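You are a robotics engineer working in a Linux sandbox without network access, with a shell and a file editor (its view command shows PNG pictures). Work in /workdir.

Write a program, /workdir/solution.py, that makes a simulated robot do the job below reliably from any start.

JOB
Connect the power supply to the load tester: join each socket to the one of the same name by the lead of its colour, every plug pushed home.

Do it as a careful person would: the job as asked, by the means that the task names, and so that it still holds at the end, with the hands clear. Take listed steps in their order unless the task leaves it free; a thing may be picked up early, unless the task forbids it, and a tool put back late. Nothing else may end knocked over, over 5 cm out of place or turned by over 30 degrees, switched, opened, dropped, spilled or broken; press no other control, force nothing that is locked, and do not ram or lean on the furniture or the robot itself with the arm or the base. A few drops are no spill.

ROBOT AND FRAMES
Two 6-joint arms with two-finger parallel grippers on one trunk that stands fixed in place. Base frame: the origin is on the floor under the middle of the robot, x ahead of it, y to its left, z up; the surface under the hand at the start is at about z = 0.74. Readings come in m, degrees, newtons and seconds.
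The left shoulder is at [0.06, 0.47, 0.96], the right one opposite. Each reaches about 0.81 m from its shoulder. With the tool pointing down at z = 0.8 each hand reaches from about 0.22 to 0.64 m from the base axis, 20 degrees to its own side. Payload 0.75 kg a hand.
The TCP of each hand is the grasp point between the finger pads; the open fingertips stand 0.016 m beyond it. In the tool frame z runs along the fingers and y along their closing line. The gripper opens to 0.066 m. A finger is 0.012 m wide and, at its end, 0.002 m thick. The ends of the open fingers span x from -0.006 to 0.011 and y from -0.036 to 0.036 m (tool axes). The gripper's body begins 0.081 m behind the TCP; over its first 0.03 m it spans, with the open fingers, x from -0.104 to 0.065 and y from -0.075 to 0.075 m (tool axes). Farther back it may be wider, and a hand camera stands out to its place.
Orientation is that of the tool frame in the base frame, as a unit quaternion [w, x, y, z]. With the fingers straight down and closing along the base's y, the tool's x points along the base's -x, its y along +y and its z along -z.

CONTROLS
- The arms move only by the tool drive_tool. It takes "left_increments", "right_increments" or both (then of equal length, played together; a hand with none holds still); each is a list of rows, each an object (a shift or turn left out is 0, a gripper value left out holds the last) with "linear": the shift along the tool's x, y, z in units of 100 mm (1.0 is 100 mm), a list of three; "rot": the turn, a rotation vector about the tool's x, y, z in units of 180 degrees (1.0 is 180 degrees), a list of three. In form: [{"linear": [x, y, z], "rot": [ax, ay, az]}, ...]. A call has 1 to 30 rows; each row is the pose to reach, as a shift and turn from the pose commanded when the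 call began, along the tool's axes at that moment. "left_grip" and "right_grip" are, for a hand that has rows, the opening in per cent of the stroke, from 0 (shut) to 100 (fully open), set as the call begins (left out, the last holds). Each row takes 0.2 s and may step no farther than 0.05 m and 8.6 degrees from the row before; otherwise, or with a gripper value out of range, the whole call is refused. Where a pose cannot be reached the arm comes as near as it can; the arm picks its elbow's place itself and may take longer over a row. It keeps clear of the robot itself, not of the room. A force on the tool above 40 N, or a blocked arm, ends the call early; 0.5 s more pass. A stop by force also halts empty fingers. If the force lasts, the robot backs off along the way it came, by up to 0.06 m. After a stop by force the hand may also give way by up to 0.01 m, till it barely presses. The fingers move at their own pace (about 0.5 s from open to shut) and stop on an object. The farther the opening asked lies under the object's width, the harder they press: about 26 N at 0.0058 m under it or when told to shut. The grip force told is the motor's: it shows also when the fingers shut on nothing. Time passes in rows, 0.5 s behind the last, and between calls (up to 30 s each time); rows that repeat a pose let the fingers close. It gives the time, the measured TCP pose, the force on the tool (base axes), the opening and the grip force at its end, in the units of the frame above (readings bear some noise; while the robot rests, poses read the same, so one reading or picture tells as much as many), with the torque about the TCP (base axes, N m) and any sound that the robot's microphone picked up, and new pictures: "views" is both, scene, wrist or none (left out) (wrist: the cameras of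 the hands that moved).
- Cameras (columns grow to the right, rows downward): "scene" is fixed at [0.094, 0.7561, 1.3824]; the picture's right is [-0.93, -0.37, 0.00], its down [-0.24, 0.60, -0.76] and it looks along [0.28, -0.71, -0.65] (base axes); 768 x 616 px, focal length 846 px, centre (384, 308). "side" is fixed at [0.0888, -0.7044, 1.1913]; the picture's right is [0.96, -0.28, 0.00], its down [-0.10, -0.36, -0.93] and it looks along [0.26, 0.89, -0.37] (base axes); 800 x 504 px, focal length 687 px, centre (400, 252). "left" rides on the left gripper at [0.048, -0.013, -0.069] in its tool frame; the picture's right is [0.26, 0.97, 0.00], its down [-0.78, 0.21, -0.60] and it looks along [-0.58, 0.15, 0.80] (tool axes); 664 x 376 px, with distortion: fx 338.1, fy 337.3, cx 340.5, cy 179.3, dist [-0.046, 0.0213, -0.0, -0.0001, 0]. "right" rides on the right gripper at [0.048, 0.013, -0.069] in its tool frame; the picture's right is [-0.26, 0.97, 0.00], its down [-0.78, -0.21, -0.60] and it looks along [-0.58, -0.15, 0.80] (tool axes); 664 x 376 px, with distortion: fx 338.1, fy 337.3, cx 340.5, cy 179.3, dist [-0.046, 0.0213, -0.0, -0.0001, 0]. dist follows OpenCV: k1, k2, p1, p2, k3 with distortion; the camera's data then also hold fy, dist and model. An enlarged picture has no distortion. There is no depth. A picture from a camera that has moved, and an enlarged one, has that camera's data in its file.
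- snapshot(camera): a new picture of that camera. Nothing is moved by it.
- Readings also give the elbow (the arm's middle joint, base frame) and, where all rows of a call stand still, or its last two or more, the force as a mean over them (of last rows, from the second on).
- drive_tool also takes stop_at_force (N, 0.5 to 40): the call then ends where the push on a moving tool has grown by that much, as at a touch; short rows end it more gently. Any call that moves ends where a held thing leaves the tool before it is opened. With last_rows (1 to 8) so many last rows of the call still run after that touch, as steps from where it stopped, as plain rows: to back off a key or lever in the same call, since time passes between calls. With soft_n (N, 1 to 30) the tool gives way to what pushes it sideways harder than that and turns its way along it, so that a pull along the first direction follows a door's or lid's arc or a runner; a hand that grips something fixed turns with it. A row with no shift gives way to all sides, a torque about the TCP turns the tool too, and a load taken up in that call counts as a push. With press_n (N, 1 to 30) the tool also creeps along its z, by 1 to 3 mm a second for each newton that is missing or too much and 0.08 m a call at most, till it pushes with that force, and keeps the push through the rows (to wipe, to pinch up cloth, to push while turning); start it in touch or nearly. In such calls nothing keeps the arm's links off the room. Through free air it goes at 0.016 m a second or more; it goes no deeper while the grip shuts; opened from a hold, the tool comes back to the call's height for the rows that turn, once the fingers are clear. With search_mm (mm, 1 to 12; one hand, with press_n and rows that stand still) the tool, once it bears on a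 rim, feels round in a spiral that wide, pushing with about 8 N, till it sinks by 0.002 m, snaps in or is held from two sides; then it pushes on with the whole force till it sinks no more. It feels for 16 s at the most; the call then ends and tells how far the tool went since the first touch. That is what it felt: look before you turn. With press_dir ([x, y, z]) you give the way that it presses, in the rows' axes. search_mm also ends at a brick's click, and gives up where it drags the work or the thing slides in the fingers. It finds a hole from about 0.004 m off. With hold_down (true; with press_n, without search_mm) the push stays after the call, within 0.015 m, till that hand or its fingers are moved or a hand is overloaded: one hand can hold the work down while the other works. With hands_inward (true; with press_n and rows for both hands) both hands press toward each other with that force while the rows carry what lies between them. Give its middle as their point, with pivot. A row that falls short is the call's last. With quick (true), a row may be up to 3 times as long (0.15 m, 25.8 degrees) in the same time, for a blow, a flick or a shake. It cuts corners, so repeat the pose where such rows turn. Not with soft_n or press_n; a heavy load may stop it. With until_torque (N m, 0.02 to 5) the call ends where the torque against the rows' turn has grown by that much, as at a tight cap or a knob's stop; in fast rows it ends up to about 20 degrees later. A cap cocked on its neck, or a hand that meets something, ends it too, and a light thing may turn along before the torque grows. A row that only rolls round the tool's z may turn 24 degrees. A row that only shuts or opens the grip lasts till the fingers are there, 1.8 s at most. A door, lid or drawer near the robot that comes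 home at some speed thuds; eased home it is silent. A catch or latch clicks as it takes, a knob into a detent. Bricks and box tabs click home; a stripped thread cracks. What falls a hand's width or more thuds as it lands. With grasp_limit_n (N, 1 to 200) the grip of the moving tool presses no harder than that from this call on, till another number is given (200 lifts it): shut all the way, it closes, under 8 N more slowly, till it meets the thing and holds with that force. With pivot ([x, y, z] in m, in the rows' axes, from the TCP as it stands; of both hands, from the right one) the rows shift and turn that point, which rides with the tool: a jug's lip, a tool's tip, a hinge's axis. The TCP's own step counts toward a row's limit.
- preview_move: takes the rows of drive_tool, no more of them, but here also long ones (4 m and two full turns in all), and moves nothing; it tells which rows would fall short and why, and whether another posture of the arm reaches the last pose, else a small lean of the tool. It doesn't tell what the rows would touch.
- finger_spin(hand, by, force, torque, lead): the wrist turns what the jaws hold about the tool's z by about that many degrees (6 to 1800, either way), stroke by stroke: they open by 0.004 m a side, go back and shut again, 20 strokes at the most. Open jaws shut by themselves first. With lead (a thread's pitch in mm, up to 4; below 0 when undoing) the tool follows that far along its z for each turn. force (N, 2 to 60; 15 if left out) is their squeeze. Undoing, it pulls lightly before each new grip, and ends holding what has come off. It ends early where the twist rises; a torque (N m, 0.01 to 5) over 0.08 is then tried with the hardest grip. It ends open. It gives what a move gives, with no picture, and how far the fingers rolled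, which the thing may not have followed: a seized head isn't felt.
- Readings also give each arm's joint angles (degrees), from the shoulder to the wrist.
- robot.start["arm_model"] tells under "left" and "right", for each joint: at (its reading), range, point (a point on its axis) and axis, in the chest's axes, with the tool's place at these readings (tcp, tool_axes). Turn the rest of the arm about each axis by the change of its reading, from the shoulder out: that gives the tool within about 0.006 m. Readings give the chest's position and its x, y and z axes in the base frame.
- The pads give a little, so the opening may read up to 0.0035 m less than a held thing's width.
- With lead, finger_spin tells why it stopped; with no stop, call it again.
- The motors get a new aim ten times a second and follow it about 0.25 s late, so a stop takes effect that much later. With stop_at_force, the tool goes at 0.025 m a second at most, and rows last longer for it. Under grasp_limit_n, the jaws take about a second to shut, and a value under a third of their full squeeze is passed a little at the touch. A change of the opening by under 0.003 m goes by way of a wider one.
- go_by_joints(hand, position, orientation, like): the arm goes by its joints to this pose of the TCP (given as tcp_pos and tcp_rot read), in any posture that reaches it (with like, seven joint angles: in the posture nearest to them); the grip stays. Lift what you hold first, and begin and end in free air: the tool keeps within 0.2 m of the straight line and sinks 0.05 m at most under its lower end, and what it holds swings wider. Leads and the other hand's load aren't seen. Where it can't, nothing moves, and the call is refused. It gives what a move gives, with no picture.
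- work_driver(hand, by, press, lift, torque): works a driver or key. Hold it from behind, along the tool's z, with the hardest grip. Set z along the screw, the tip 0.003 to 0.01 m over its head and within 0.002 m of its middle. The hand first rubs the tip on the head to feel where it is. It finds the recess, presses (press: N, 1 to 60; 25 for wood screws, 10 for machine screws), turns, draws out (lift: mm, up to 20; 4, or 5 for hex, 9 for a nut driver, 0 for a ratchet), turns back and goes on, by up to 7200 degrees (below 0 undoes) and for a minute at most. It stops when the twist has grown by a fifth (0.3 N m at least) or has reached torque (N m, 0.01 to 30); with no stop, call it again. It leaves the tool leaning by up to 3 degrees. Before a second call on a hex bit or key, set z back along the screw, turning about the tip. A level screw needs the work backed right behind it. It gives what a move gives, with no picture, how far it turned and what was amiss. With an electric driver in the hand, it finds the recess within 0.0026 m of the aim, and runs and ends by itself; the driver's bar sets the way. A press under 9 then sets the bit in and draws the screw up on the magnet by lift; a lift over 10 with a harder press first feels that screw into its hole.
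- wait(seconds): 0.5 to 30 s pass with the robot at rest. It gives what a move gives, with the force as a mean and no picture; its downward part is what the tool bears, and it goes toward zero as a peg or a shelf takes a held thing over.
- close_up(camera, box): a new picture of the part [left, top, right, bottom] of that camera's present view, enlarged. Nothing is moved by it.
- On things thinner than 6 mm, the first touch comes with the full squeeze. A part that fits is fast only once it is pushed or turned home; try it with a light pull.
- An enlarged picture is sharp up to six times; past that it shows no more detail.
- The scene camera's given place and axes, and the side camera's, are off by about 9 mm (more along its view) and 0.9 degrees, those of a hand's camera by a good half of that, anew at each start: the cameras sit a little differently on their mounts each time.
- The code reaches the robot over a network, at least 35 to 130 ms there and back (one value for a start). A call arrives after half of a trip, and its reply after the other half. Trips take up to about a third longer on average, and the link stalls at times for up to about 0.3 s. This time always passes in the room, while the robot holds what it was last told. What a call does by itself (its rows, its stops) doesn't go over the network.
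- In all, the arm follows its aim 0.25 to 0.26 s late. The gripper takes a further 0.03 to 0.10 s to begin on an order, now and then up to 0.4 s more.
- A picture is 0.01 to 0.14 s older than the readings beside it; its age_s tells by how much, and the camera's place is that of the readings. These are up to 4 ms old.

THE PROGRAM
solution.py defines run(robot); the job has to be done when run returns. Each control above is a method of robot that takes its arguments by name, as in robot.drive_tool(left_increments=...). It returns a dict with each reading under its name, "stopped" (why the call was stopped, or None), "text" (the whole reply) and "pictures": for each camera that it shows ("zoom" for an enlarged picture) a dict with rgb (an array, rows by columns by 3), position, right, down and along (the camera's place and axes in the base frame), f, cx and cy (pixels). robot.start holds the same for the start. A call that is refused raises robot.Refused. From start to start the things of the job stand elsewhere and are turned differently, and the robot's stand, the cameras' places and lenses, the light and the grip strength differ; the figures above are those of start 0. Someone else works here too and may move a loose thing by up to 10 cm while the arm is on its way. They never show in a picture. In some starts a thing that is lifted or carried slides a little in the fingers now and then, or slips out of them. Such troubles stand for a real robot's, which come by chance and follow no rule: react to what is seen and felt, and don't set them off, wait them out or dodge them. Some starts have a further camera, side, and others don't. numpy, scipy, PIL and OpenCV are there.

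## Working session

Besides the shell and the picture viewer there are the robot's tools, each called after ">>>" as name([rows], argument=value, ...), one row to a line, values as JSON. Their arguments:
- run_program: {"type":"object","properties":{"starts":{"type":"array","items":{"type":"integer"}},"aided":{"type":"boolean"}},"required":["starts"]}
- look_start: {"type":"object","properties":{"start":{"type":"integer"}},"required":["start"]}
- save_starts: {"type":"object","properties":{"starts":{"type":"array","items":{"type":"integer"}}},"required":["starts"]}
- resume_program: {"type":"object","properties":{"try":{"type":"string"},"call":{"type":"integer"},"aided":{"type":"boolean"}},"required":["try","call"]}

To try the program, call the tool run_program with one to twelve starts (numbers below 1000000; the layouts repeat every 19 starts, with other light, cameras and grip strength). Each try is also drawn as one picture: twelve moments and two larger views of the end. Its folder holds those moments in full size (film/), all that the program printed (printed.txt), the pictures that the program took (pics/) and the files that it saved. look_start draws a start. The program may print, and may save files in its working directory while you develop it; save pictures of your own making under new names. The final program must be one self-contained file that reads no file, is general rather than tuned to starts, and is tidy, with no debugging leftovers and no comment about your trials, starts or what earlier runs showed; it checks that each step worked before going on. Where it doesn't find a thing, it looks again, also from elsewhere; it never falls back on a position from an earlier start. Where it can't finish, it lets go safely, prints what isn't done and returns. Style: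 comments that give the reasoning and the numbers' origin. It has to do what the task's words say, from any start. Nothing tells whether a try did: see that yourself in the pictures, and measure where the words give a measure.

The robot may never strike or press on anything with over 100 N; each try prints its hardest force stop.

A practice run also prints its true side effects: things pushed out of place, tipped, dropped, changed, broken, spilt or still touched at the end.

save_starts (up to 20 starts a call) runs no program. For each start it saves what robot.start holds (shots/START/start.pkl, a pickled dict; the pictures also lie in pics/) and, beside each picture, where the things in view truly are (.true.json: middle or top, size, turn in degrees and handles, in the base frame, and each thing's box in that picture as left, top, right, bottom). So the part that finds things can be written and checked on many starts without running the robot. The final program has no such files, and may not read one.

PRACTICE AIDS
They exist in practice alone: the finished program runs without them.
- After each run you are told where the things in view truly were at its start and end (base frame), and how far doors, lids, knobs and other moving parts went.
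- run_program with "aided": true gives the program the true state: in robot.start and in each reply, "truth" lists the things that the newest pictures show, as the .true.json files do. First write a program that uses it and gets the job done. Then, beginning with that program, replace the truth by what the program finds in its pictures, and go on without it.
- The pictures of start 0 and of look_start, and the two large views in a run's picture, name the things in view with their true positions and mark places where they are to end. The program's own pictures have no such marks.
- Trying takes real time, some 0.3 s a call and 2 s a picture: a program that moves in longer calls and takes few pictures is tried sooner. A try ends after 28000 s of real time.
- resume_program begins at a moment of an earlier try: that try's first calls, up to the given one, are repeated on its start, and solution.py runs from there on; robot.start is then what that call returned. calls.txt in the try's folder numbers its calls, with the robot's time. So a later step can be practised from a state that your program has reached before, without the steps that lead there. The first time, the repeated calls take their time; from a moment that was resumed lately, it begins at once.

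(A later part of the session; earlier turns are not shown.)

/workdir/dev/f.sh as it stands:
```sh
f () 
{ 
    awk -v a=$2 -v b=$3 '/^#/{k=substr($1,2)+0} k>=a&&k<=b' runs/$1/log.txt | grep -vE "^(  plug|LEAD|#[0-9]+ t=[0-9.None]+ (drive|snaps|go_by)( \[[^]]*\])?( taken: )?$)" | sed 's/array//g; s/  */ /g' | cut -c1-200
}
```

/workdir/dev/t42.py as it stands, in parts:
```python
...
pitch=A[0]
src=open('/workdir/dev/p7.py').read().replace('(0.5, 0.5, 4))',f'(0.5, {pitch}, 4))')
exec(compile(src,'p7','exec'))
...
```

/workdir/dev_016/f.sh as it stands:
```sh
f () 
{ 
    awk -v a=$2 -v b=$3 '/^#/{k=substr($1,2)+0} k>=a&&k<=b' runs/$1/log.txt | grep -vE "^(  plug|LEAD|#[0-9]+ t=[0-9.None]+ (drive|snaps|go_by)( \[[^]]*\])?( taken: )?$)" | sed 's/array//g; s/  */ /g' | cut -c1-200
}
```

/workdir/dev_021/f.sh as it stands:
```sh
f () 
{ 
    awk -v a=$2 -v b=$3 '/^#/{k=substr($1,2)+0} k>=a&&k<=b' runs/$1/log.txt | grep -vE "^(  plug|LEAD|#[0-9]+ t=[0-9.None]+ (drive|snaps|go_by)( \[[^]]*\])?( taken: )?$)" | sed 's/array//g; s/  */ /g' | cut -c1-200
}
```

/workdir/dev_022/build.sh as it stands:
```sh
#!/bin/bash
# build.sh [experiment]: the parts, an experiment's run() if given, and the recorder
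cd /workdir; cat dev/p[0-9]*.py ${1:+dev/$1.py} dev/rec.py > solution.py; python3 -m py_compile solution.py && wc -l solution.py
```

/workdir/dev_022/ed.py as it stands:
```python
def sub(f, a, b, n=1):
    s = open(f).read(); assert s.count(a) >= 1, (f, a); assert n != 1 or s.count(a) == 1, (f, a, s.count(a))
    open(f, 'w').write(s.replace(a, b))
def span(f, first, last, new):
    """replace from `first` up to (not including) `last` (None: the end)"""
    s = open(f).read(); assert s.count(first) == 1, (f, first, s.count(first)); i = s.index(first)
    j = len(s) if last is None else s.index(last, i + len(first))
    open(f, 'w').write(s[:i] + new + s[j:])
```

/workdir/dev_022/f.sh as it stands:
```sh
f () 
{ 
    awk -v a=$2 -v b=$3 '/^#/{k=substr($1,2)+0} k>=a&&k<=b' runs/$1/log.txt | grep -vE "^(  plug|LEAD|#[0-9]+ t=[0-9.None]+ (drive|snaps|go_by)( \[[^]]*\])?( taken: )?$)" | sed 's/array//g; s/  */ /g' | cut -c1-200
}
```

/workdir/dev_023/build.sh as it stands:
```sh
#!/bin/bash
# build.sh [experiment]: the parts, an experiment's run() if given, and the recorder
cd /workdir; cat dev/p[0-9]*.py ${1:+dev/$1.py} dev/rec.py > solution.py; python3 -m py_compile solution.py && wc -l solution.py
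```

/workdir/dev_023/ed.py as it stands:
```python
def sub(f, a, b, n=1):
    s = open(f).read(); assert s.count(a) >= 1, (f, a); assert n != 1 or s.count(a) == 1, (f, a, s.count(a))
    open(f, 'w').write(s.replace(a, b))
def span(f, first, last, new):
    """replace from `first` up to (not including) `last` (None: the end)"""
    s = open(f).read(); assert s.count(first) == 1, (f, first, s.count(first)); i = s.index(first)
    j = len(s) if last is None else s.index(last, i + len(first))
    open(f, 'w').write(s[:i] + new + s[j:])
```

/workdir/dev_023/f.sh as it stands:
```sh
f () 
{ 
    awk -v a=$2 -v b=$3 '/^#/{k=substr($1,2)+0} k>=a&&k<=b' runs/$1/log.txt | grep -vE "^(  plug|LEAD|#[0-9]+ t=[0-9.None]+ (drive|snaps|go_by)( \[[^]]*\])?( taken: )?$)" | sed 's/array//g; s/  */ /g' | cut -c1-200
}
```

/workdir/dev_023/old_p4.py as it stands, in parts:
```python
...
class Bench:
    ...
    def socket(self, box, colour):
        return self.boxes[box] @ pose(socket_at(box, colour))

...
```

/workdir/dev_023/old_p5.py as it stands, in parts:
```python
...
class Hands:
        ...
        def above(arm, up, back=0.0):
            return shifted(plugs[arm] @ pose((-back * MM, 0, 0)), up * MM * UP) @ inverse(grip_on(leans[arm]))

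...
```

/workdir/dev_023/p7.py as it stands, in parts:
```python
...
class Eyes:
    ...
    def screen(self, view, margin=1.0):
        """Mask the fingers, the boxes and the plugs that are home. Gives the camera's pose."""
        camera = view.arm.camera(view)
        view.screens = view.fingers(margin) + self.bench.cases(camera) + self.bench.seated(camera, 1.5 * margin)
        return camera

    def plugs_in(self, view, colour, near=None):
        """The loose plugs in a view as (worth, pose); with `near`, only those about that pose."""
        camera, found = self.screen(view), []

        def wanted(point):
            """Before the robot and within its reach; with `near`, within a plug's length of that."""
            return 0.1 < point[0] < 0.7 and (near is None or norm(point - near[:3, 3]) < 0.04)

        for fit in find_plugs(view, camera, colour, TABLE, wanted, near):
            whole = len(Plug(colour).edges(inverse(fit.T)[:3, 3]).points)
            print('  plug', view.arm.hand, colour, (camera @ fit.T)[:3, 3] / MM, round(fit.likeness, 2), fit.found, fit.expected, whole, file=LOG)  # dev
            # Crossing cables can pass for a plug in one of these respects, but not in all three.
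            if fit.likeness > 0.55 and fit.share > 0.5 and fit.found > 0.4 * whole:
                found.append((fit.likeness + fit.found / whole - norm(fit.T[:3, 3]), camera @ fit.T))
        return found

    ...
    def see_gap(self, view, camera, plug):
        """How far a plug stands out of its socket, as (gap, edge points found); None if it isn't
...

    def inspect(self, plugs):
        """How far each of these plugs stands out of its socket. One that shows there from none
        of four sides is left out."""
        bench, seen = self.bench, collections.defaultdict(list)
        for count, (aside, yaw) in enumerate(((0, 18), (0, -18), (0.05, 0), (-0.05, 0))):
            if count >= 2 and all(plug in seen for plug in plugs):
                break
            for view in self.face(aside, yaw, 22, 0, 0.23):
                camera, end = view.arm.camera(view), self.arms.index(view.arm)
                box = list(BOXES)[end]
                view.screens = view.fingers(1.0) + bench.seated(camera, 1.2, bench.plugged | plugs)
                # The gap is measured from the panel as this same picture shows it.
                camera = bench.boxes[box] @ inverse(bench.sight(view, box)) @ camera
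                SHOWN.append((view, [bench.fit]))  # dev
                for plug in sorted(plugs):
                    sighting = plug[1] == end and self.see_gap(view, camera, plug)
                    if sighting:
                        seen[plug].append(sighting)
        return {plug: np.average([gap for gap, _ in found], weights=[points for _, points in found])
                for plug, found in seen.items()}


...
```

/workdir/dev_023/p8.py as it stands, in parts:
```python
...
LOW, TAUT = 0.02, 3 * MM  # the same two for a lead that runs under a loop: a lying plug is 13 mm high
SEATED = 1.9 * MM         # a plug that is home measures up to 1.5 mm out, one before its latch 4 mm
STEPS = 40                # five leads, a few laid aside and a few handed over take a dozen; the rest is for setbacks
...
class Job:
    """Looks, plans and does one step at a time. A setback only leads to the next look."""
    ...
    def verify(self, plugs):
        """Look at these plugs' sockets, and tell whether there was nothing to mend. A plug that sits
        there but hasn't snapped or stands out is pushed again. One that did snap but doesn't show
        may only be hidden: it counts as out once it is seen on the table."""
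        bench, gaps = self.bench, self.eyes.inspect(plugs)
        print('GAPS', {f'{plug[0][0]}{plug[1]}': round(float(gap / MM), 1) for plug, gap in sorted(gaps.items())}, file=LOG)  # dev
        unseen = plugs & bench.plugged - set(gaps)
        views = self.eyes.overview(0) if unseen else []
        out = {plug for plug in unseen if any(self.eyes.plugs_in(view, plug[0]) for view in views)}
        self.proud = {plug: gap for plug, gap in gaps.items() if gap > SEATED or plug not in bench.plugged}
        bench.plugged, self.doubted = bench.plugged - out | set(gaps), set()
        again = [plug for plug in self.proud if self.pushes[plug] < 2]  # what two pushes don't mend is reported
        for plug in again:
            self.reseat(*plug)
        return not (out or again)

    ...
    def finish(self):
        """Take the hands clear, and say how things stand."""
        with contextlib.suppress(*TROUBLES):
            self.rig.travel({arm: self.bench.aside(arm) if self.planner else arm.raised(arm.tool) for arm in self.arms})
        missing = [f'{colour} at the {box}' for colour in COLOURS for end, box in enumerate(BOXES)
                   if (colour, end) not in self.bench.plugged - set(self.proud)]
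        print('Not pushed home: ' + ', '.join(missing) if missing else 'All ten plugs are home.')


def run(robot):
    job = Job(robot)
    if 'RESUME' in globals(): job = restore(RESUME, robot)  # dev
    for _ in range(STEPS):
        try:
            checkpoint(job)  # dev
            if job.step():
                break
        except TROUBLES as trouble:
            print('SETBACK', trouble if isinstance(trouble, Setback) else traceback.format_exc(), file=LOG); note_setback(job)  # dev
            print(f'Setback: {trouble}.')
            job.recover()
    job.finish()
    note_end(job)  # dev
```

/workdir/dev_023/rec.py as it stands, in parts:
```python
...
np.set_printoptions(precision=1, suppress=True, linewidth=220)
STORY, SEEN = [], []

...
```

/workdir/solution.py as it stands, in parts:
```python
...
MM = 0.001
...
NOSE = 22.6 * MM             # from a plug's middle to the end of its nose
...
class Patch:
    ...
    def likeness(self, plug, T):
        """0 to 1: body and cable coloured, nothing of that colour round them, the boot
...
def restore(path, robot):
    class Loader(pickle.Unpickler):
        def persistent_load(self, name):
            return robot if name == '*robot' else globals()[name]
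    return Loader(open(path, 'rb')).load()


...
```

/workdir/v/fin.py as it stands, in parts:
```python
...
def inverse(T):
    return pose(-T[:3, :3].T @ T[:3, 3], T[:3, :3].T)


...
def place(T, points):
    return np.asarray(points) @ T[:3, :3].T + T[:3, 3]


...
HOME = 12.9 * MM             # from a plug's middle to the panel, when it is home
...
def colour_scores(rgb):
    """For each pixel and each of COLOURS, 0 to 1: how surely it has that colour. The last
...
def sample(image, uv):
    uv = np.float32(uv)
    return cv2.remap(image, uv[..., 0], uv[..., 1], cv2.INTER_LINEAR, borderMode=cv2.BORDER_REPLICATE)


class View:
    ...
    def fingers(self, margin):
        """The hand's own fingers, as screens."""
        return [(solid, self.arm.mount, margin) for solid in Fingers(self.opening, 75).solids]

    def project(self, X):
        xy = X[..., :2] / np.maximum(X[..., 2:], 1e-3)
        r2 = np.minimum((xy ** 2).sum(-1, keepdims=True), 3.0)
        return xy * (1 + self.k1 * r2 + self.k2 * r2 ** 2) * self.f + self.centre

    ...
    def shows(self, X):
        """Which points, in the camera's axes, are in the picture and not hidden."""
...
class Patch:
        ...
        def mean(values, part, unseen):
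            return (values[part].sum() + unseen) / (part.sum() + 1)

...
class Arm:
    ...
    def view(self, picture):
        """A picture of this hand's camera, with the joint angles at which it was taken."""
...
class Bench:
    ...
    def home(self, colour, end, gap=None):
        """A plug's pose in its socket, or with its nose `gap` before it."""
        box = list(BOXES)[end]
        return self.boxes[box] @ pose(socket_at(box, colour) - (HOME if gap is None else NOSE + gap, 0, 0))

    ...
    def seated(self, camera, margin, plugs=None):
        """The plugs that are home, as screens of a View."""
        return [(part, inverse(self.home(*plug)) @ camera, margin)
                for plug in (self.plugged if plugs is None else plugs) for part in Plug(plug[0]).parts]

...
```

```bash
cd /workdir; python3 - <<'E'
import sys; sys.path.insert(0,'dev')
from ed import *
sub('dev/p7.py',"""        camera, found = self.screen(view), []

        def wanted""","""        camera, found = self.screen(view), []
        # A plug in its socket hides its pale nose, which makes up a quarter of its likeness.
        least = 0.55 if near is None or near[0, 3] < self.bench.wall - NOSE else 0.35

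        def wanted""")
sub('dev/p7.py',"if fit.likeness > 0.55 and","if fit.likeness > least and")
sub('dev/p8.py',"SEATED = 1.9 * MM         # a plug that is home measures up to 1.5 mm out, one before its latch 4 mm",
"SEATED = 1.9 * MM         # a level plug that is home measures up to 1.5 mm out, one before its latch 4 mm")
sub('dev/p8.py',"""        print('Not pushed home: ' + ', '.join(missing)""","""        print('Not seen to be home: ' + ', '.join(missing)""")
sub('dev/p8.py',"""        there but hasn't snapped or stands out is pushed again. One that did snap but doesn't show
        may only be hidden: it counts as out once it is seen on the table.\"\"\"""",
"""        there but hasn't snapped or stands out is pushed again; so is one that droops, which looks
        the same from above. One that did snap but doesn't show may only be hidden: it counts as out
        once it is seen on the table.\"\"\"""")
E
grep -n "wall" dev/p[1-6].py | head; bash dev/build.sh; sed -i "s#^def run(robot):#RESUME='/workdir/runs/026_start1005/cp_325.pkl'\ndef run(robot):#" solution.py; grep -n "RESUME" solution.py; tail -32 dev/rec.py
```

```text
dev/p4.py:357:    def wall(self):
dev/p4.py:369:        return pose((self.wall - 0.19, y, TABLE + 0.2), tool_axes(0))
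dev/p6.py:265:                for x in np.arange(DECK_X + 0.082, self.bench.wall - 0.06, 0.012)
dev/p6.py:277:        return 3.0 * ringed + 0.25 * (len(crossings) > 0) + 0.7 * (crossings[:, 0] > self.bench.wall - 0.06).any()
2360 solution.py
2237:RESUME='/workdir/runs/026_start1005/cp_325.pkl'
2240:    if 'RESUME' in globals(): job = restore(RESUME, robot)  # dev
2351:RESUME='/workdir/runs/026_start1005/cp_325.pkl'
    px = lambda p: np.int32(np.c_[w - ((p[:, 1] - ch.corner[1]) / ch.CELL + 0.5) * 1.3, h - ((p[:, 0] - ch.corner[0]) / ch.CELL + 0.5) * 1.3] * 8)
    for l in job.pile:
        cv2.polylines(im, [px(l.cable)], False, (255, 255, 255), 1, cv2.LINE_AA, 3)
        for T, f in zip(l.plugs, l.found):
            cv2.polylines(im, [px(place(T, np.array([(-13, -1, 0), (22, -1, 0), (22, 1, 0), (-13, 1, 0)]) * MM * (1, WIDTH[l.colour] / 2, 1)))], True, (255, 255, 0) if f else (255, 0, 255), 1, cv2.LINE_AA, 3)
    if spot: cv2.polylines(im, [px(spot.cable)], False, (255, 0, 255), 1, cv2.LINE_AA, 3)
    cv2.putText(im, f'#{n} {word}', (5, 18), 0, 0.6, (0, 255, 255), 2)
    cv2.imwrite(f'chart_{n:03d}.jpg', im)


def note_setback(job):
    STORY.append(f'!{len(job.rig.robot.calls) - 1}')


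def note_end(job):
    print(' '.join(STORY), 't', job.rig.reply['time_s'])


_run = run


def run(robot):
    rec = Recorder(robot)
    try:
        _run(rec)
    except Exception:
        print(' '.join(STORY), traceback.format_exc()[-1200:])
    finally:
        print(f'real {time.time() - rec.t0:.0f}s, in calls {rec.waited:.0f}s, calls {len(rec.calls)}', file=LOG)
        if 'REPLAY' not in globals():
            pickle.dump(rec.calls, open('calls.pkl', 'wb'))
            open('log.txt', 'w').write(LOG.getvalue())
```

>>> resume_program(try="026_start1005", call=325, aided=true)

```text
start 1005: the program ran to its end; ended at 779 s after 0 calls; force stops 0; side effects: none; picture: runs/027_start1005/film.png
truly, at the start (base frame, m): orange test lead middle [0.228, -0.103, 0.744]; orange block plug middle [0.218, 0.118, 0.746], turned -3.0 degrees; orange block plug middle [0.24, -0.323, 0.746], turned 178.0 degrees; blue test lead middle [0.277, -0.05, 0.745]; blue block plug middle [0.296, 0.166, 0.746], turned 5.0 degrees; blue block plug middle [0.201, -0.255, 0.747], turned 153.0 degrees; red test lead middle [0.334, -0.11, 0.744]; red block plug middle [0.317, 0.11, 0.746], turned 6.0 degrees; red block plug middle [0.363, -0.329, 0.746], turned -167.0 degrees; yellow test lead middle [0.378, -0.02, 0.744]; yellow block plug middle [0.384, 0.201, 0.746], turned -3.0 degrees; yellow block plug middle [0.386, -0.241, 0.746], turned -176.0 degrees; green test lead middle [0.436, -0.089, 0.744]; green block plug middle [0.411, 0.131, 0.746], turned 6.0 degrees; green block plug middle [0.46, -0.308, 0.746], turned -174.0 degrees; one key cap middle [0.5, 0.388, 0.754], turned -90.0 degrees
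truly, at the end (base frame, m): orange test lead middle [0.342, 0.024, 0.758]; orange block plug middle [0.456, 0.141, 0.767], turned -90.0 degrees; orange block plug middle [0.403, -0.155, 0.748], turned -140.0 degrees; blue test lead middle [0.361, -0.046, 0.753]; blue block plug middle [0.456, 0.089, 0.766], turned -89.0 degrees; blue block plug middle [0.457, -0.181, 0.768], turned -91.0 degrees; red test lead middle [0.379, -0.117, 0.754]; red block plug middle [0.457, 0.043, 0.766], turned -90.0 degrees; red block plug middle [0.457, -0.277, 0.768], turned -90.0 degrees; yellow test lead middle [0.355, -0.011, 0.774]; yellow block plug middle [0.457, 0.109, 0.802], turned -90.0 degrees; yellow block plug middle [0.457, -0.133, 0.769], turned -90.0 degrees; green test lead middle [0.369, -0.08, 0.767]; green block plug middle [0.457, 0.065, 0.801], turned -89.0 degrees; green block plug middle [0.457, -0.227, 0.768], turned -91.0 degrees; one key cap middle [0.5, 0.388, 0.754], turned -90.0 degrees
 Traceback (most recent call last):
  File "solution.py", line 2355, in run
    _run(rec)
    ~~~~^^^^^
  File "solution.py", line 2239, in run
    job = Job(robot)
  File "solution.py", line 2019, in __init__
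    self.rig = Rig(robot)
               ~~~^^^^^^^
  File "solution.py", line 788, in __init__
    self.arms = [Arm(hand, robot.start) for hand in HANDS]
                 ~~~^^^^^^^^^^^^^^^^^^^
  File "solution.py", line 655, in __init__
    self.cast = colour_cast(start['pictures'][hand]['rgb'])
                            ~~~~~~~~~~~~~~~~~^^^^^^
KeyError: 'left'
```

```bash
cd /workdir; python3 - <<'E'
import sys; sys.path.insert(0,'dev')
from ed import *
sub('dev/p8.py',"""    job = Job(robot)
    if 'RESUME' in globals(): job = restore(RESUME, robot)  # dev
""","""    job = restore(RESUME, robot) if 'RESUME' in globals() else None  # dev
    job = job or \\  # dev
    job = Job(robot)
""".replace("""    job = job or \\  # dev
    job = Job(robot)
""","    job = Job(robot)\n"))
E
cat > dev/resume.sh <<'E'
#!/bin/bash
# resume.sh run call: a dev build that goes on from that checkpoint
cd /workdir; bash dev/build.sh
sed -i "s#^    job = Job(robot)\$#    job = restore('/workdir/runs/$1/cp_$2.pkl', robot)#" solution.py
E
sed -i "/job = restore(RESUME, robot) if 'RESUME'/d" dev/p8.py; bash dev/resume.sh 026_start1005 325; grep -n "^def run" -A4 solution.py | head -8
```

```text
2359 solution.py
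2237:def run(robot):
2238-    job = restore('/workdir/runs/026_start1005/cp_325.pkl', robot)
2239-    for _ in range(STEPS):
2240-        try:
2241-            checkpoint(job)  # dev
--
2349:def run(robot):
2350-    rec = Recorder(robot)
```

>>> resume_program(try="026_start1005", call=325, aided=true)

```text
start 1005: the program ran to its end; ended at 1225 s after 194 calls; force stops 0; side effects: none; picture: runs/028_start1005/film.png
truly, at the start (base frame, m): orange test lead middle [0.228, -0.103, 0.744]; orange block plug middle [0.218, 0.118, 0.746], turned -3.0 degrees; orange block plug middle [0.24, -0.323, 0.746], turned 178.0 degrees; blue test lead middle [0.277, -0.05, 0.745]; blue block plug middle [0.296, 0.166, 0.746], turned 5.0 degrees; blue block plug middle [0.201, -0.255, 0.747], turned 153.0 degrees; red test lead middle [0.334, -0.11, 0.744]; red block plug middle [0.317, 0.11, 0.746], turned 6.0 degrees; red block plug middle [0.363, -0.329, 0.746], turned -167.0 degrees; yellow test lead middle [0.378, -0.02, 0.744]; yellow block plug middle [0.384, 0.201, 0.746], turned -3.0 degrees; yellow block plug middle [0.386, -0.241, 0.746], turned -176.0 degrees; green test lead middle [0.436, -0.089, 0.744]; green block plug middle [0.411, 0.131, 0.746], turned 6.0 degrees; green block plug middle [0.46, -0.308, 0.746], turned -174.0 degrees; one key cap middle [0.5, 0.388, 0.754], turned -90.0 degrees
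truly, at the end (base frame, m): orange test lead middle [0.35, 0.032, 0.767]; orange block plug middle [0.456, 0.141, 0.766], turned -89.0 degrees; orange block plug middle [0.457, -0.077, 0.768], turned -90.0 degrees; blue test lead middle [0.347, -0.021, 0.755]; blue block plug middle [0.456, 0.088, 0.766], turned -87.0 degrees; blue block plug middle [0.447, -0.111, 0.759], turned -70.0 degrees; red test lead middle [0.378, -0.117, 0.756]; red block plug middle [0.457, 0.043, 0.766], turned -90.0 degrees; red block plug middle [0.457, -0.277, 0.768], turned -90.0 degrees; yellow test lead middle [0.356, -0.007, 0.774]; yellow block plug middle [0.457, 0.109, 0.802], turned -90.0 degrees; yellow block plug middle [0.457, -0.133, 0.767], turned -90.0 degrees; green test lead middle [0.368, -0.085, 0.775]; green block plug middle [0.456, 0.064, 0.802], turned -85.0 degrees; green block plug middle [0.457, -0.227, 0.768], turned -11.0 degrees; one key cap middle [0.5, 0.388, 0.754], turned -90.0 degrees
Setback: the right hand has no proper hold on the orange lead.
All ten plugs are home.
o+@26 !36 o+@64 y+@101 g+@132 t 1224.6
```

```bash
cd /workdir; source dev/f.sh; f 028_start1005 0 200 | grep -v "^push\|^nose\|^socket\|^held\|^#.*drive \[" | cut -c1-150 | head -150
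```

```text
inspect ('blue', 0) 49 51 1.0 [-1.5 -0.2 0.2 -0.3 0.2 1.2]
inspect ('green', 0) 58 86 1.0 [-2.8 -0.5 0.3 -0.4 0.2 2. ]
inspect ('orange', 0) 79 89 1.0 [-0.5 0.4 0.3 0.4 0.4 -0.7]
inspect ('red', 0) 56 65 1.0 [-0.9 0.1 0.1 -0.4 0.1 -1.4]
inspect ('yellow', 0) 66 72 1.0 [-0.7 -0.3 0.1 0. 0.1 -0. ]
inspect ('blue', 1) 66 94 1.0 [-1.1 0.2 0.1 -0.2 0.1 -2. ]
inspect ('green', 1) 56 75 1.0 [-1.2 0.2 0.1 0.3 0. -2.1]
inspect ('orange', 1) 1 99 0.0 [-1.8 3.6 -0. -0. -0. -9. ]
inspect ('red', 1) 74 92 1.0 [-1.8 0.8 0.2 -0. 0.3 -1.1]
inspect ('yellow', 1) 71 86 1.0 [-0.2 0.4 0. -0.1 -0.1 -0.6]
inspect ('blue', 0) 74 84 1.0 [-1.1 -0.3 -0.1 -0.3 -0.1 0.4]
inspect ('green', 0) 61 88 1.0 [-2.9 0.2 0.1 0.3 0.1 -1.1]
inspect ('orange', 0) 85 92 1.0 [-0.4 0.3 0.2 -0.1 0.1 -0.1]
inspect ('red', 0) 56 77 1.0 [-0.8 -0.2 -0. -0.1 -0.1 0.3]
inspect ('yellow', 0) 63 98 1.0 [-0.9 0. 0.1 -0. 0.1 0.4]
inspect ('blue', 1) 64 68 1.0 [-1.1 0.3 0.2 0.1 0.1 -1.6]
inspect ('green', 1) 61 62 1.0 [-1.1 0.5 0.2 0.1 0.1 -2.3]
inspect ('orange', 1) 22 38 0.0 [-9.1 0. -0. 0. -0. -0. ]
inspect ('red', 1) 57 57 0.67 [-1.4 1. -0. -0.5 0. -0.6]
inspect ('yellow', 1) 69 86 1.0 [-0.2 0.2 0. 0.2 0. 0.5]
inspect ('blue', 0) 77 84 1.0 [-1.1 -0.5 -0.1 -0.3 -0.1 -0.3]
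inspect ('green', 0) 41 44 0.67 [-2.9 0.3 0.3 0.5 0.2 -0.9]
inspect ('orange', 0) 82 90 1.0 [-0.3 0.2 0.2 -0.3 0.1 -0.4]
inspect ('red', 0) 16 19 0.67 [-2.2 -0.3 0. 0. -0. 0.5]
inspect ('yellow', 0) 69 98 1.0 [-0.9 -0.1 0.2 0.1 0.2 0.3]
inspect ('blue', 1) 64 69 1.0 [-1.2 0.3 0.2 0.2 0.1 -1.3]
inspect ('green', 1) 60 62 1.0 [-1. 0.4 0.1 0. 0. -1.4]
inspect ('orange', 1) 40 140 0.0 [-10.5 0.5 -0. -0.1 -0. -0.2]
inspect ('red', 1) 72 74 1.0 [-1.6 0.7 0.1 -0.5 0.1 -1.7]
inspect ('yellow', 1) 66 86 1.0 [-0.2 0.2 0.1 0.2 0.1 0.6]
inspect ('blue', 0) 52 55 1.0 [-1.3 0.1 0. -0.1 -0.1 1.4]
inspect ('green', 0) 63 86 1.0 [-2.8 -0.5 0.2 -0.3 0.1 2. ]
inspect ('orange', 0) 81 99 1.0 [-1. 0.4 0.5 0.5 0.7 -0. ]
inspect ('red', 0) 68 92 1.0 [-0.9 -0.1 0. -0.2 0. 0.3]
inspect ('yellow', 0) 55 59 0.67 [-1. -0.3 0.3 0.1 0.4 0.3]
inspect ('blue', 1) 69 84 1.0 [-1. 0.1 0.1 -0.2 0.1 -2.1]
inspect ('green', 1) 59 72 1.0 [-1. 0.2 0.1 0.3 0.1 -1.1]
inspect ('orange', 1) 31 58 0.0 [-10.2 0. -0. 0. -0. -0.1]
inspect ('red', 1) 78 92 1.0 [-1.5 0.6 0.1 -0.1 0.1 -0.8]
inspect ('yellow', 1) 70 86 1.0 [-0.2 0.3 0.1 -0.2 -0. -0.7]
GAPS {'b0': 0.4, 'b1': 0.3, 'g0': 2.1, 'g1': 0.3, 'o0': 0.2, 'r0': 0.1, 'r1': 0.8, 'y0': 0.1, 'y1': 0.1}
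RESEAT ('green', 0) 2.1 0.0016326530612244896
refit left 1 [-1.5 0.6 0.2 0. 1.3 2.6]
refit left 0 [0. 0. 0. 0. 0. 0.]
down left [-0.3 -0.2 -0.5 0. 0.1 -0.3] [449.2 67.2 800.5] [-2.5 1.3 1.5]
shut left 12.3 [-0.5 0.8 -1. 0.1 0.2 -0.1]
PLAN o+ 5.0 o None
TAKE right 5.00 plug [2. 0. 2.] (24, 0, 0)
refit right 2 [-1.3 -1.5 -0.8 -0.9 4.9 0.9]
refit right 2 [-0.4 -0.2 -0.7 0.1 -3.8 -0.6]
down right [ 6.5 2.3 -5.5 -0.9 0.2 -1.4] [ 395.1 -146. 745.8] [-4.6 3. 15.5]
shut right 4.7 [-4. -5.6 -2.2 -1.3 -0.1 0.7]
SETBACK the right hand has no proper hold on the orange lead
#38 t=870.2 drive heard: pop
inspect ('blue', 0) 49 54 1.0 [-1.5 -1. 0.1 -0.2 -0. 3.8]
inspect ('green', 0) 55 88 1.0 [-3.4 -0.7 0.1 -0.3 0. 2.5]
inspect ('orange', 0) 79 90 1.0 [-0.6 -0.2 0.3 0.4 0.3 0.3]
inspect ('red', 0) 52 73 1.0 [-1. -0.1 0.2 -0.4 0.2 -0.3]
inspect ('yellow', 0) 67 74 1.0 [-0.9 -0.2 0.2 0.1 0.1 1. ]
inspect ('blue', 1) 68 94 1.0 [-1.5 -1.2 0.1 0. 0.1 2.8]
inspect ('green', 1) 62 78 1.0 [-0.9 0. 0. 0. -0. -2.1]
inspect ('red', 1) 81 92 1.0 [-1.7 0.6 0.2 -0. 0.3 -1.6]
inspect ('yellow', 1) 46 117 1.0 [-8.7 -4.6 -0. -0. -0. 11.1]
inspect ('blue', 0) 84 89 1.0 [-1.2 -1.3 -0.2 -0.4 -0.2 1.7]
inspect ('green', 0) 61 88 1.0 [-3.8 0.3 0.2 0.4 0.1 -0.7]
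inspect ('orange', 0) 83 91 1.0 [-0.2 -0.1 0.1 -0.3 0. 0.6]
inspect ('red', 0) 56 77 1.0 [-0.9 -0.2 -0. -0. -0.1 0.1]
inspect ('yellow', 0) 59 98 1.0 [-1. 0. 0.1 0. 0.1 0.3]
inspect ('blue', 1) 65 67 1.0 [-1.5 -1. 0.1 0.1 0.1 2.5]
inspect ('green', 1) 61 62 1.0 [-0.9 0.3 0.1 0.1 0.1 -1.5]
inspect ('red', 1) 53 53 0.33 [-1.2 0.8 -0. -0.4 0.1 -0.2]
inspect ('yellow', 1) 46 115 1.0 [-12.4 -1.4 -0.1 0. -0.1 3.1]
inspect ('blue', 0) 72 89 1.0 [-1.3 -1.2 -0.1 -0.2 -0.1 2.5]
inspect ('green', 0) 39 41 0.56 [-3.6 0.3 0.2 0.5 0.2 -0.4]
inspect ('orange', 0) 82 90 1.0 [-0.2 -0.2 0. -0.3 -0.1 0.8]
inspect ('red', 0) 18 27 1.0 [-0.4 -0.1 0.2 0. 0.1 -1.1]
inspect ('yellow', 0) 70 98 1.0 [-1.1 -0.1 0.2 0. 0.2 0.4]
inspect ('blue', 1) 65 77 1.0 [-1.8 -1.1 0.2 0. 0.2 2.3]
inspect ('green', 1) 60 62 1.0 [-1. 0.4 0.1 0.1 0.1 -1.8]
inspect ('red', 1) 72 74 1.0 [-1.5 0.8 0.1 -0.4 0.1 -1.8]
inspect ('yellow', 1) 42 117 1.0 [-5.6 -0.9 -0.2 -0.1 -0.1 3. ]
inspect ('blue', 0) 47 59 1.0 [-1.6 -0.8 0.2 -0.1 0.2 3.9]
inspect ('green', 0) 57 87 1.0 [-3.4 -0.7 0.1 -0.2 0. 2.8]
inspect ('orange', 0) 86 99 1.0 [-1.3 -0.1 0.5 0.3 0.7 1.6]
inspect ('red', 0) 68 92 1.0 [-1. -0.1 0.2 -0.2 0.2 0.5]
inspect ('yellow', 0) 51 56 0.22 [-1.1 -0.2 0.3 -0. 0.4 0.7]
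inspect ('blue', 1) 67 94 1.0 [-1.4 -1.2 0. 0. -0. 2.9]
inspect ('green', 1) 62 74 1.0 [-0.8 0.1 0. 0.2 -0. -1.4]
inspect ('red', 1) 61 92 1.0 [-1.4 0.6 0.1 -0.1 0.1 -0.7]
inspect ('yellow', 1) 55 58 0.56 [-12.8 -5.6 -0.1 -0.2 -0.1 11.9]
GAPS {'b0': 0.6, 'b1': 0.7, 'g0': 2.7, 'g1': 0.2, 'o0': 0.3, 'r0': 0.1, 'r1': 0.8, 'y0': 0.2}
RESEAT ('green', 0) 2.7 0.0016326530612244896
refit left 1 [ 0.2 0.2 0.1 -0.6 -3.1 2.3]
refit left 1 [-0.6 0.1 -0.4 0.6 -0.5 0.8]
down left [ 1.2 0.6 1. -0.1 0.4 0. ] [448.8 67.6 798.1] [ 0.9 -1.2 -2.4]
shut left 12.3 [ 0.2 0.2 0.4 -0.1 0.1 0.1]
PLAN o+ 7.5 o None
TAKE right 7.50 plug [2. 0. 2.] (24, 0, 0)
refit right 1 [-1.4 -0.8 -1.9 -0.2 2.1 1.2]
refit right 1 [ 0.3 -0.5 -0.4 0. -0.1 -0. ]
down right [ 1.4 1. -3. -0.3 0.1 -0.3] [ 390.2 -185.5 744.5] [-2.3 1. 13.7]
shut right 41.1 [ 1.7 -0.9 -0.3 -0.2 0. -0.3]
#76 t=957.5 drive heard: pop
#78 t=961.8 drive heard: pop
try orange 1 -0.4 2.0 [-1.9 1.9 2.4]
#86 t=974.6 drive heard: snap
HOME orange 1 right -0.4 2.0 [7.9 0.2 1.4]
inspect ('blue', 0) 50 54 1.0 [-1.4 -0.9 0. -0.1 -0. 3.9]
inspect ('green', 0) 58 75 1.0 [-1.9 -1.8 0.2 -0.3 0.1 6.5]
inspect ('orange', 0) 77 89 1.0 [-0.7 -0.3 0.3 0.4 0.4 0.5]
inspect ('red', 0) 44 73 1.0 [-1. -0.2 0.2 -0.3 0.2 -0.2]
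inspect ('yellow', 0) 66 73 1.0 [-0.9 -0.3 0. 0. 0.1 0.3]
inspect ('blue', 1) 14 109 0.0 [-10.2 -0. -0. -0. -0. 0.1]
inspect ('green', 1) 11 94 0.0 [-10.3 0.7 -0.1 0. -0. -1.7]
inspect ('orange', 1) 92 98 1.0 [-0.6 0.4 0.5 0.2 0.5 -0.2]
inspect ('red', 1) 70 94 1.0 [-1.9 1. 0. -0. 0. -1. ]
inspect ('yellow', 1) 15 117 0.0 [-10.2 0. -0. 0. -0. -0.1]
inspect ('blue', 0) 77 89 1.0 [-1.5 -1.1 -0.1 -0.4 -0.1 2.1]
inspect ('green', 0) 57 80 1.0 [-2. -1.7 0.2 0.2 0.2 4.3]
inspect ('orange', 0) 82 91 1.0 [-0.4 -0.2 0.1 -0.3 0. 0.9]
inspect ('red', 0) 63 77 0.76 [-0.8 -0.1 0.1 0. -0. -0.7]
inspect ('yellow', 0) 70 98 1.0 [-1.2 -0. 0.2 0.1 0.2 0.1]
inspect ('blue', 1) 8 93 0.0 [-9.2 -0.3 -0. -0. -0. 0.9]
inspect ('green', 1) 4 71 0.0 [ -2.2 4.3 -0. -0. -0. -10.4]
inspect ('orange', 1) 15 54 0.0 [-2.3 -0.2 0. 0. 0. -0.7]
inspect ('red', 1) 55 55 0.33 [-1.7 1.1 -0.1 -0.5 -0. -1.1]
inspect ('yellow', 1) 19 117 0.0 [-9.4 1.4 -0.1 -0.1 -0. -0.8]
inspect ('blue', 0) 78 88 1.0 [-1.3 -1.2 -0.2 -0.3 -0.2 1.7]
inspect ('green', 0) 40 43 0.67 [-1.9 -1.7 0.2 0.3 0.2 4. ]
inspect ('orange', 0) 82 91 1.0 [-0.4 -0.3 0. -0.2 -0. 0.7]
inspect ('red', 0) 16 18 0.54 [ 0.2 0.1 0.2 0. 0.1 -1.6]
inspect ('yellow', 0) 71 98 1.0 [-1.2 -0.1 0.2 0. 0.2 0.3]
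inspect ('blue', 1) 8 93 0.0 [-10.1 -0.3 -0. -0. -0. 0.8]
inspect ('green', 1) 3 84 0.0 [-6.2 -0.8 0. 0. 0. 1.8]
inspect ('orange', 1) 74 97 1.0 [ 0.3 0.2 -0.3 -0.1 -0.4 -0.2]
inspect ('red', 1) 73 77 1.0 [-2. 1.2 0. -0.5 0. -2.1]
inspect ('yellow', 1) 15 117 0.0 [-10.3 -0.1 -0.1 -0. -0. 0.2]
inspect ('blue', 0) 50 60 1.0 [-1.7 -0.8 0.2 -0.3 0.1 3.9]
inspect ('green', 0) 58 75 1.0 [-1.9 -1.7 0.2 -0.2 0.3 6.4]
inspect ('orange', 0) 84 99 1.0 [-1.1 -0.2 0.5 0.3 0.8 1.3]
inspect ('red', 0) 70 92 1.0 [-1. -0.1 0.1 -0.3 0.1 0.6]
inspect ('yellow', 0) 51 55 0.0 [-1.1 -0.4 0.2 0. 0.4 0.5]
inspect ('blue', 1) 14 110 0.0 [-10.1 -0. -0. -0. -0. 0.1]
inspect ('green', 1) 9 90 0.0 [-5.7 0.3 -0. -0. -0. 0.3]
inspect ('orange', 1) 22 26 0.56 [-0. 0. 0.4 0.5 0.2 0.9]
inspect ('red', 1) 62 92 1.0 [-1.8 0.9 -0. -0. -0. -0.9]
inspect ('yellow', 1) 15 78 0.0 [-10.2 0.1 -0. 0. -0. -0.2]
GAPS {'b0': 0.7, 'g0': 1.1, 'o0': 0.3, 'o1': 0.1, 'r0': 0.2, 'r1': 1.1, 'y0': 0.3}
PLAN y+ 2.55 y g None
inspect ('blue', 0) 49 50 1.0 [-1.5 -0.9 0.1 -0.1 0. 3.6]
```

View /workdir/runs/028_start1005/film.png

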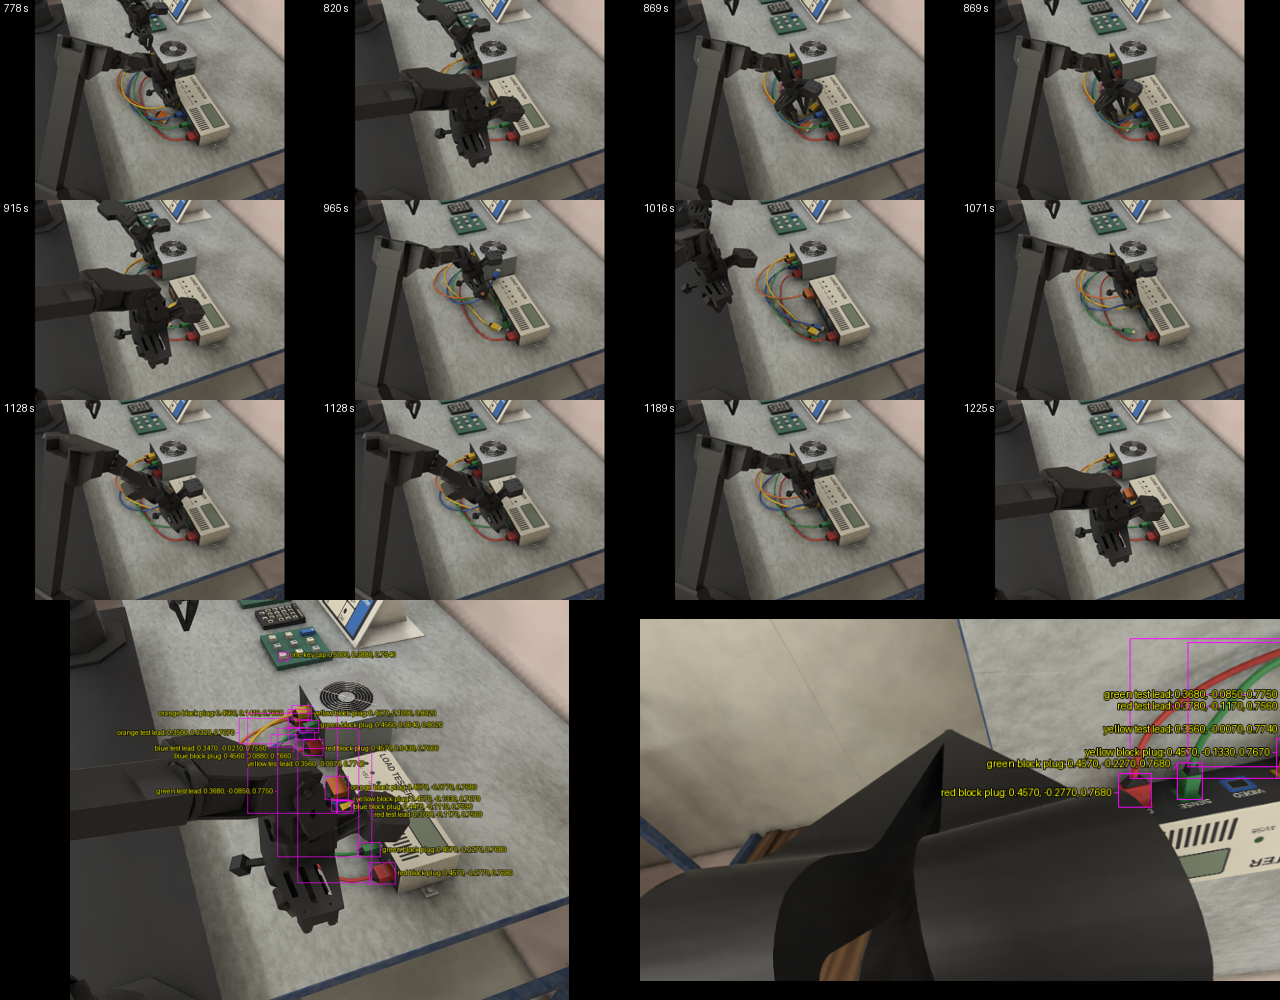

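```bash
cd /workdir; export OMP_NUM_THREADS=1 OPENBLAS_NUM_THREADS=1; python3 - <<'E'
import sys; sys.path.insert(0,'dev')
from ed import *
sub('dev/p7.py','''    def inspect(self, plugs):
        """How far each of these plugs stands out of its socket. One that shows there from none
        of four sides is left out."""
        bench, seen = self.bench, collections.defaultdict(list)
''','''    def see_mouth(self, view, camera, plug):
        """Whether that plug's socket shows empty. A plug would cover its mouth with its colour, and so
        would a cable that is in the way. The points lie 2 mm inside the smallest mouth."""
        bench = self.bench
        view.screens = view.fingers(1.0) + bench.seated(camera, 1.0, bench.plugged - {plug})
        points = np.array(list(itertools.product([HOME / MM], (-2, 0, 2), (-1, 1)))) * MM
        mouth = place(inverse(camera) @ bench.home(*plug), points)
        tints = colour_scores(sample(view.rgb, view.project(mouth)[None]))
        if 'REPLAY' in globals(): MOUTHS.append((plug, view.shows(mouth).all(), tints.max(), tints.max(-1).mean()))  # dev
        return view.shows(mouth).all() and tints.max() < 0.3

    def inspect(self, plugs):
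        """How far each of these plugs stands out of its socket, and those whose sockets show empty
        from two sides. One that shows there from none of four sides has no gap."""
        bench, seen, empty = self.bench, collections.defaultdict(list), collections.Counter()
''')
sub('dev/p7.py','''                for plug in sorted(plugs):
                    sighting = plug[1] == end and self.see_gap(view, camera, plug)
                    if sighting:
                        seen[plug].append(sighting)
        return {plug: np.average([gap for gap, _ in found], weights=[points for _, points in found])
                for plug, found in seen.items()}
''','''                for plug in sorted(plug for plug in plugs if plug[1] == end):
                    sighting = self.see_gap(view, camera, plug)
                    if sighting:
                        seen[plug].append(sighting)
                    empty[plug] += self.see_mouth(view, camera, plug)
        gaps = {plug: np.average([gap for gap, _ in found], weights=[points for _, points in found])
                for plug, found in seen.items()}
        return gaps, {plug for plug in plugs if empty[plug] >= 2 and plug not in gaps}
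''')
E
grep -n "SEEN" dev/rec.py dev/rp.py | head -3; sed -i 's/^SEEN = \[\]/SEEN, MOUTHS = [], []/' dev/rec.py; grep -n "MOUTHS\|SEEN" dev/rec.py
ls runs/028_start1005/cp_*; grep -n "^GAPS\|^PLAN" runs/028_start1005/log.txt | cut -c1-150
```

```text
dev/rec.py:8:STORY, SEEN = [], []
8:STORY, SEEN = [], []
runs/028_start1005/cp_000.pkl
runs/028_start1005/cp_023.pkl
runs/028_start1005/cp_038.pkl
runs/028_start1005/cp_061.pkl
runs/028_start1005/cp_090.pkl
runs/028_start1005/cp_098.pkl
runs/028_start1005/cp_128.pkl
runs/028_start1005/cp_158.pkl
runs/028_start1005/cp_185.pkl
46:GAPS {'b0': 0.4, 'b1': 0.3, 'g0': 2.1, 'g1': 0.3, 'o0': 0.2, 'r0': 0.1, 'r1': 0.8, 'y0': 0.1, 'y1': 0.1}
88:PLAN o+ 5.0 o None
152:GAPS {'b0': 0.6, 'b1': 0.7, 'g0': 2.7, 'g1': 0.2, 'o0': 0.3, 'r0': 0.1, 'r1': 0.8, 'y0': 0.2}
196:PLAN o+ 7.5 o None
293:GAPS {'b0': 0.7, 'g0': 1.1, 'o0': 0.3, 'o1': 0.1, 'r0': 0.2, 'r1': 1.1, 'y0': 0.3}
321:PLAN y+ 2.55 y g None
328:GAPS {'b0': 0.5, 'o0': 0.3}
384:PLAN g+ 2.5 g None
391:GAPS {'b0': 0.6, 'r0': 0.3}
484:GAPS {'b0': 0.7, 'g0': 1.4, 'g1': 0.1, 'o0': 0.3, 'o1': 0.8, 'r0': 0.2, 'r1': 1.1, 'y0': 0.4, 'y1': 3.4}
571:GAPS {'b0': 0.8, 'g0': 1.3, 'g1': 0.2, 'o0': 0.4, 'o1': 0.8, 'r0': 0.2, 'r1': 1.1, 'y0': 0.4, 'y1': 1.0}
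```

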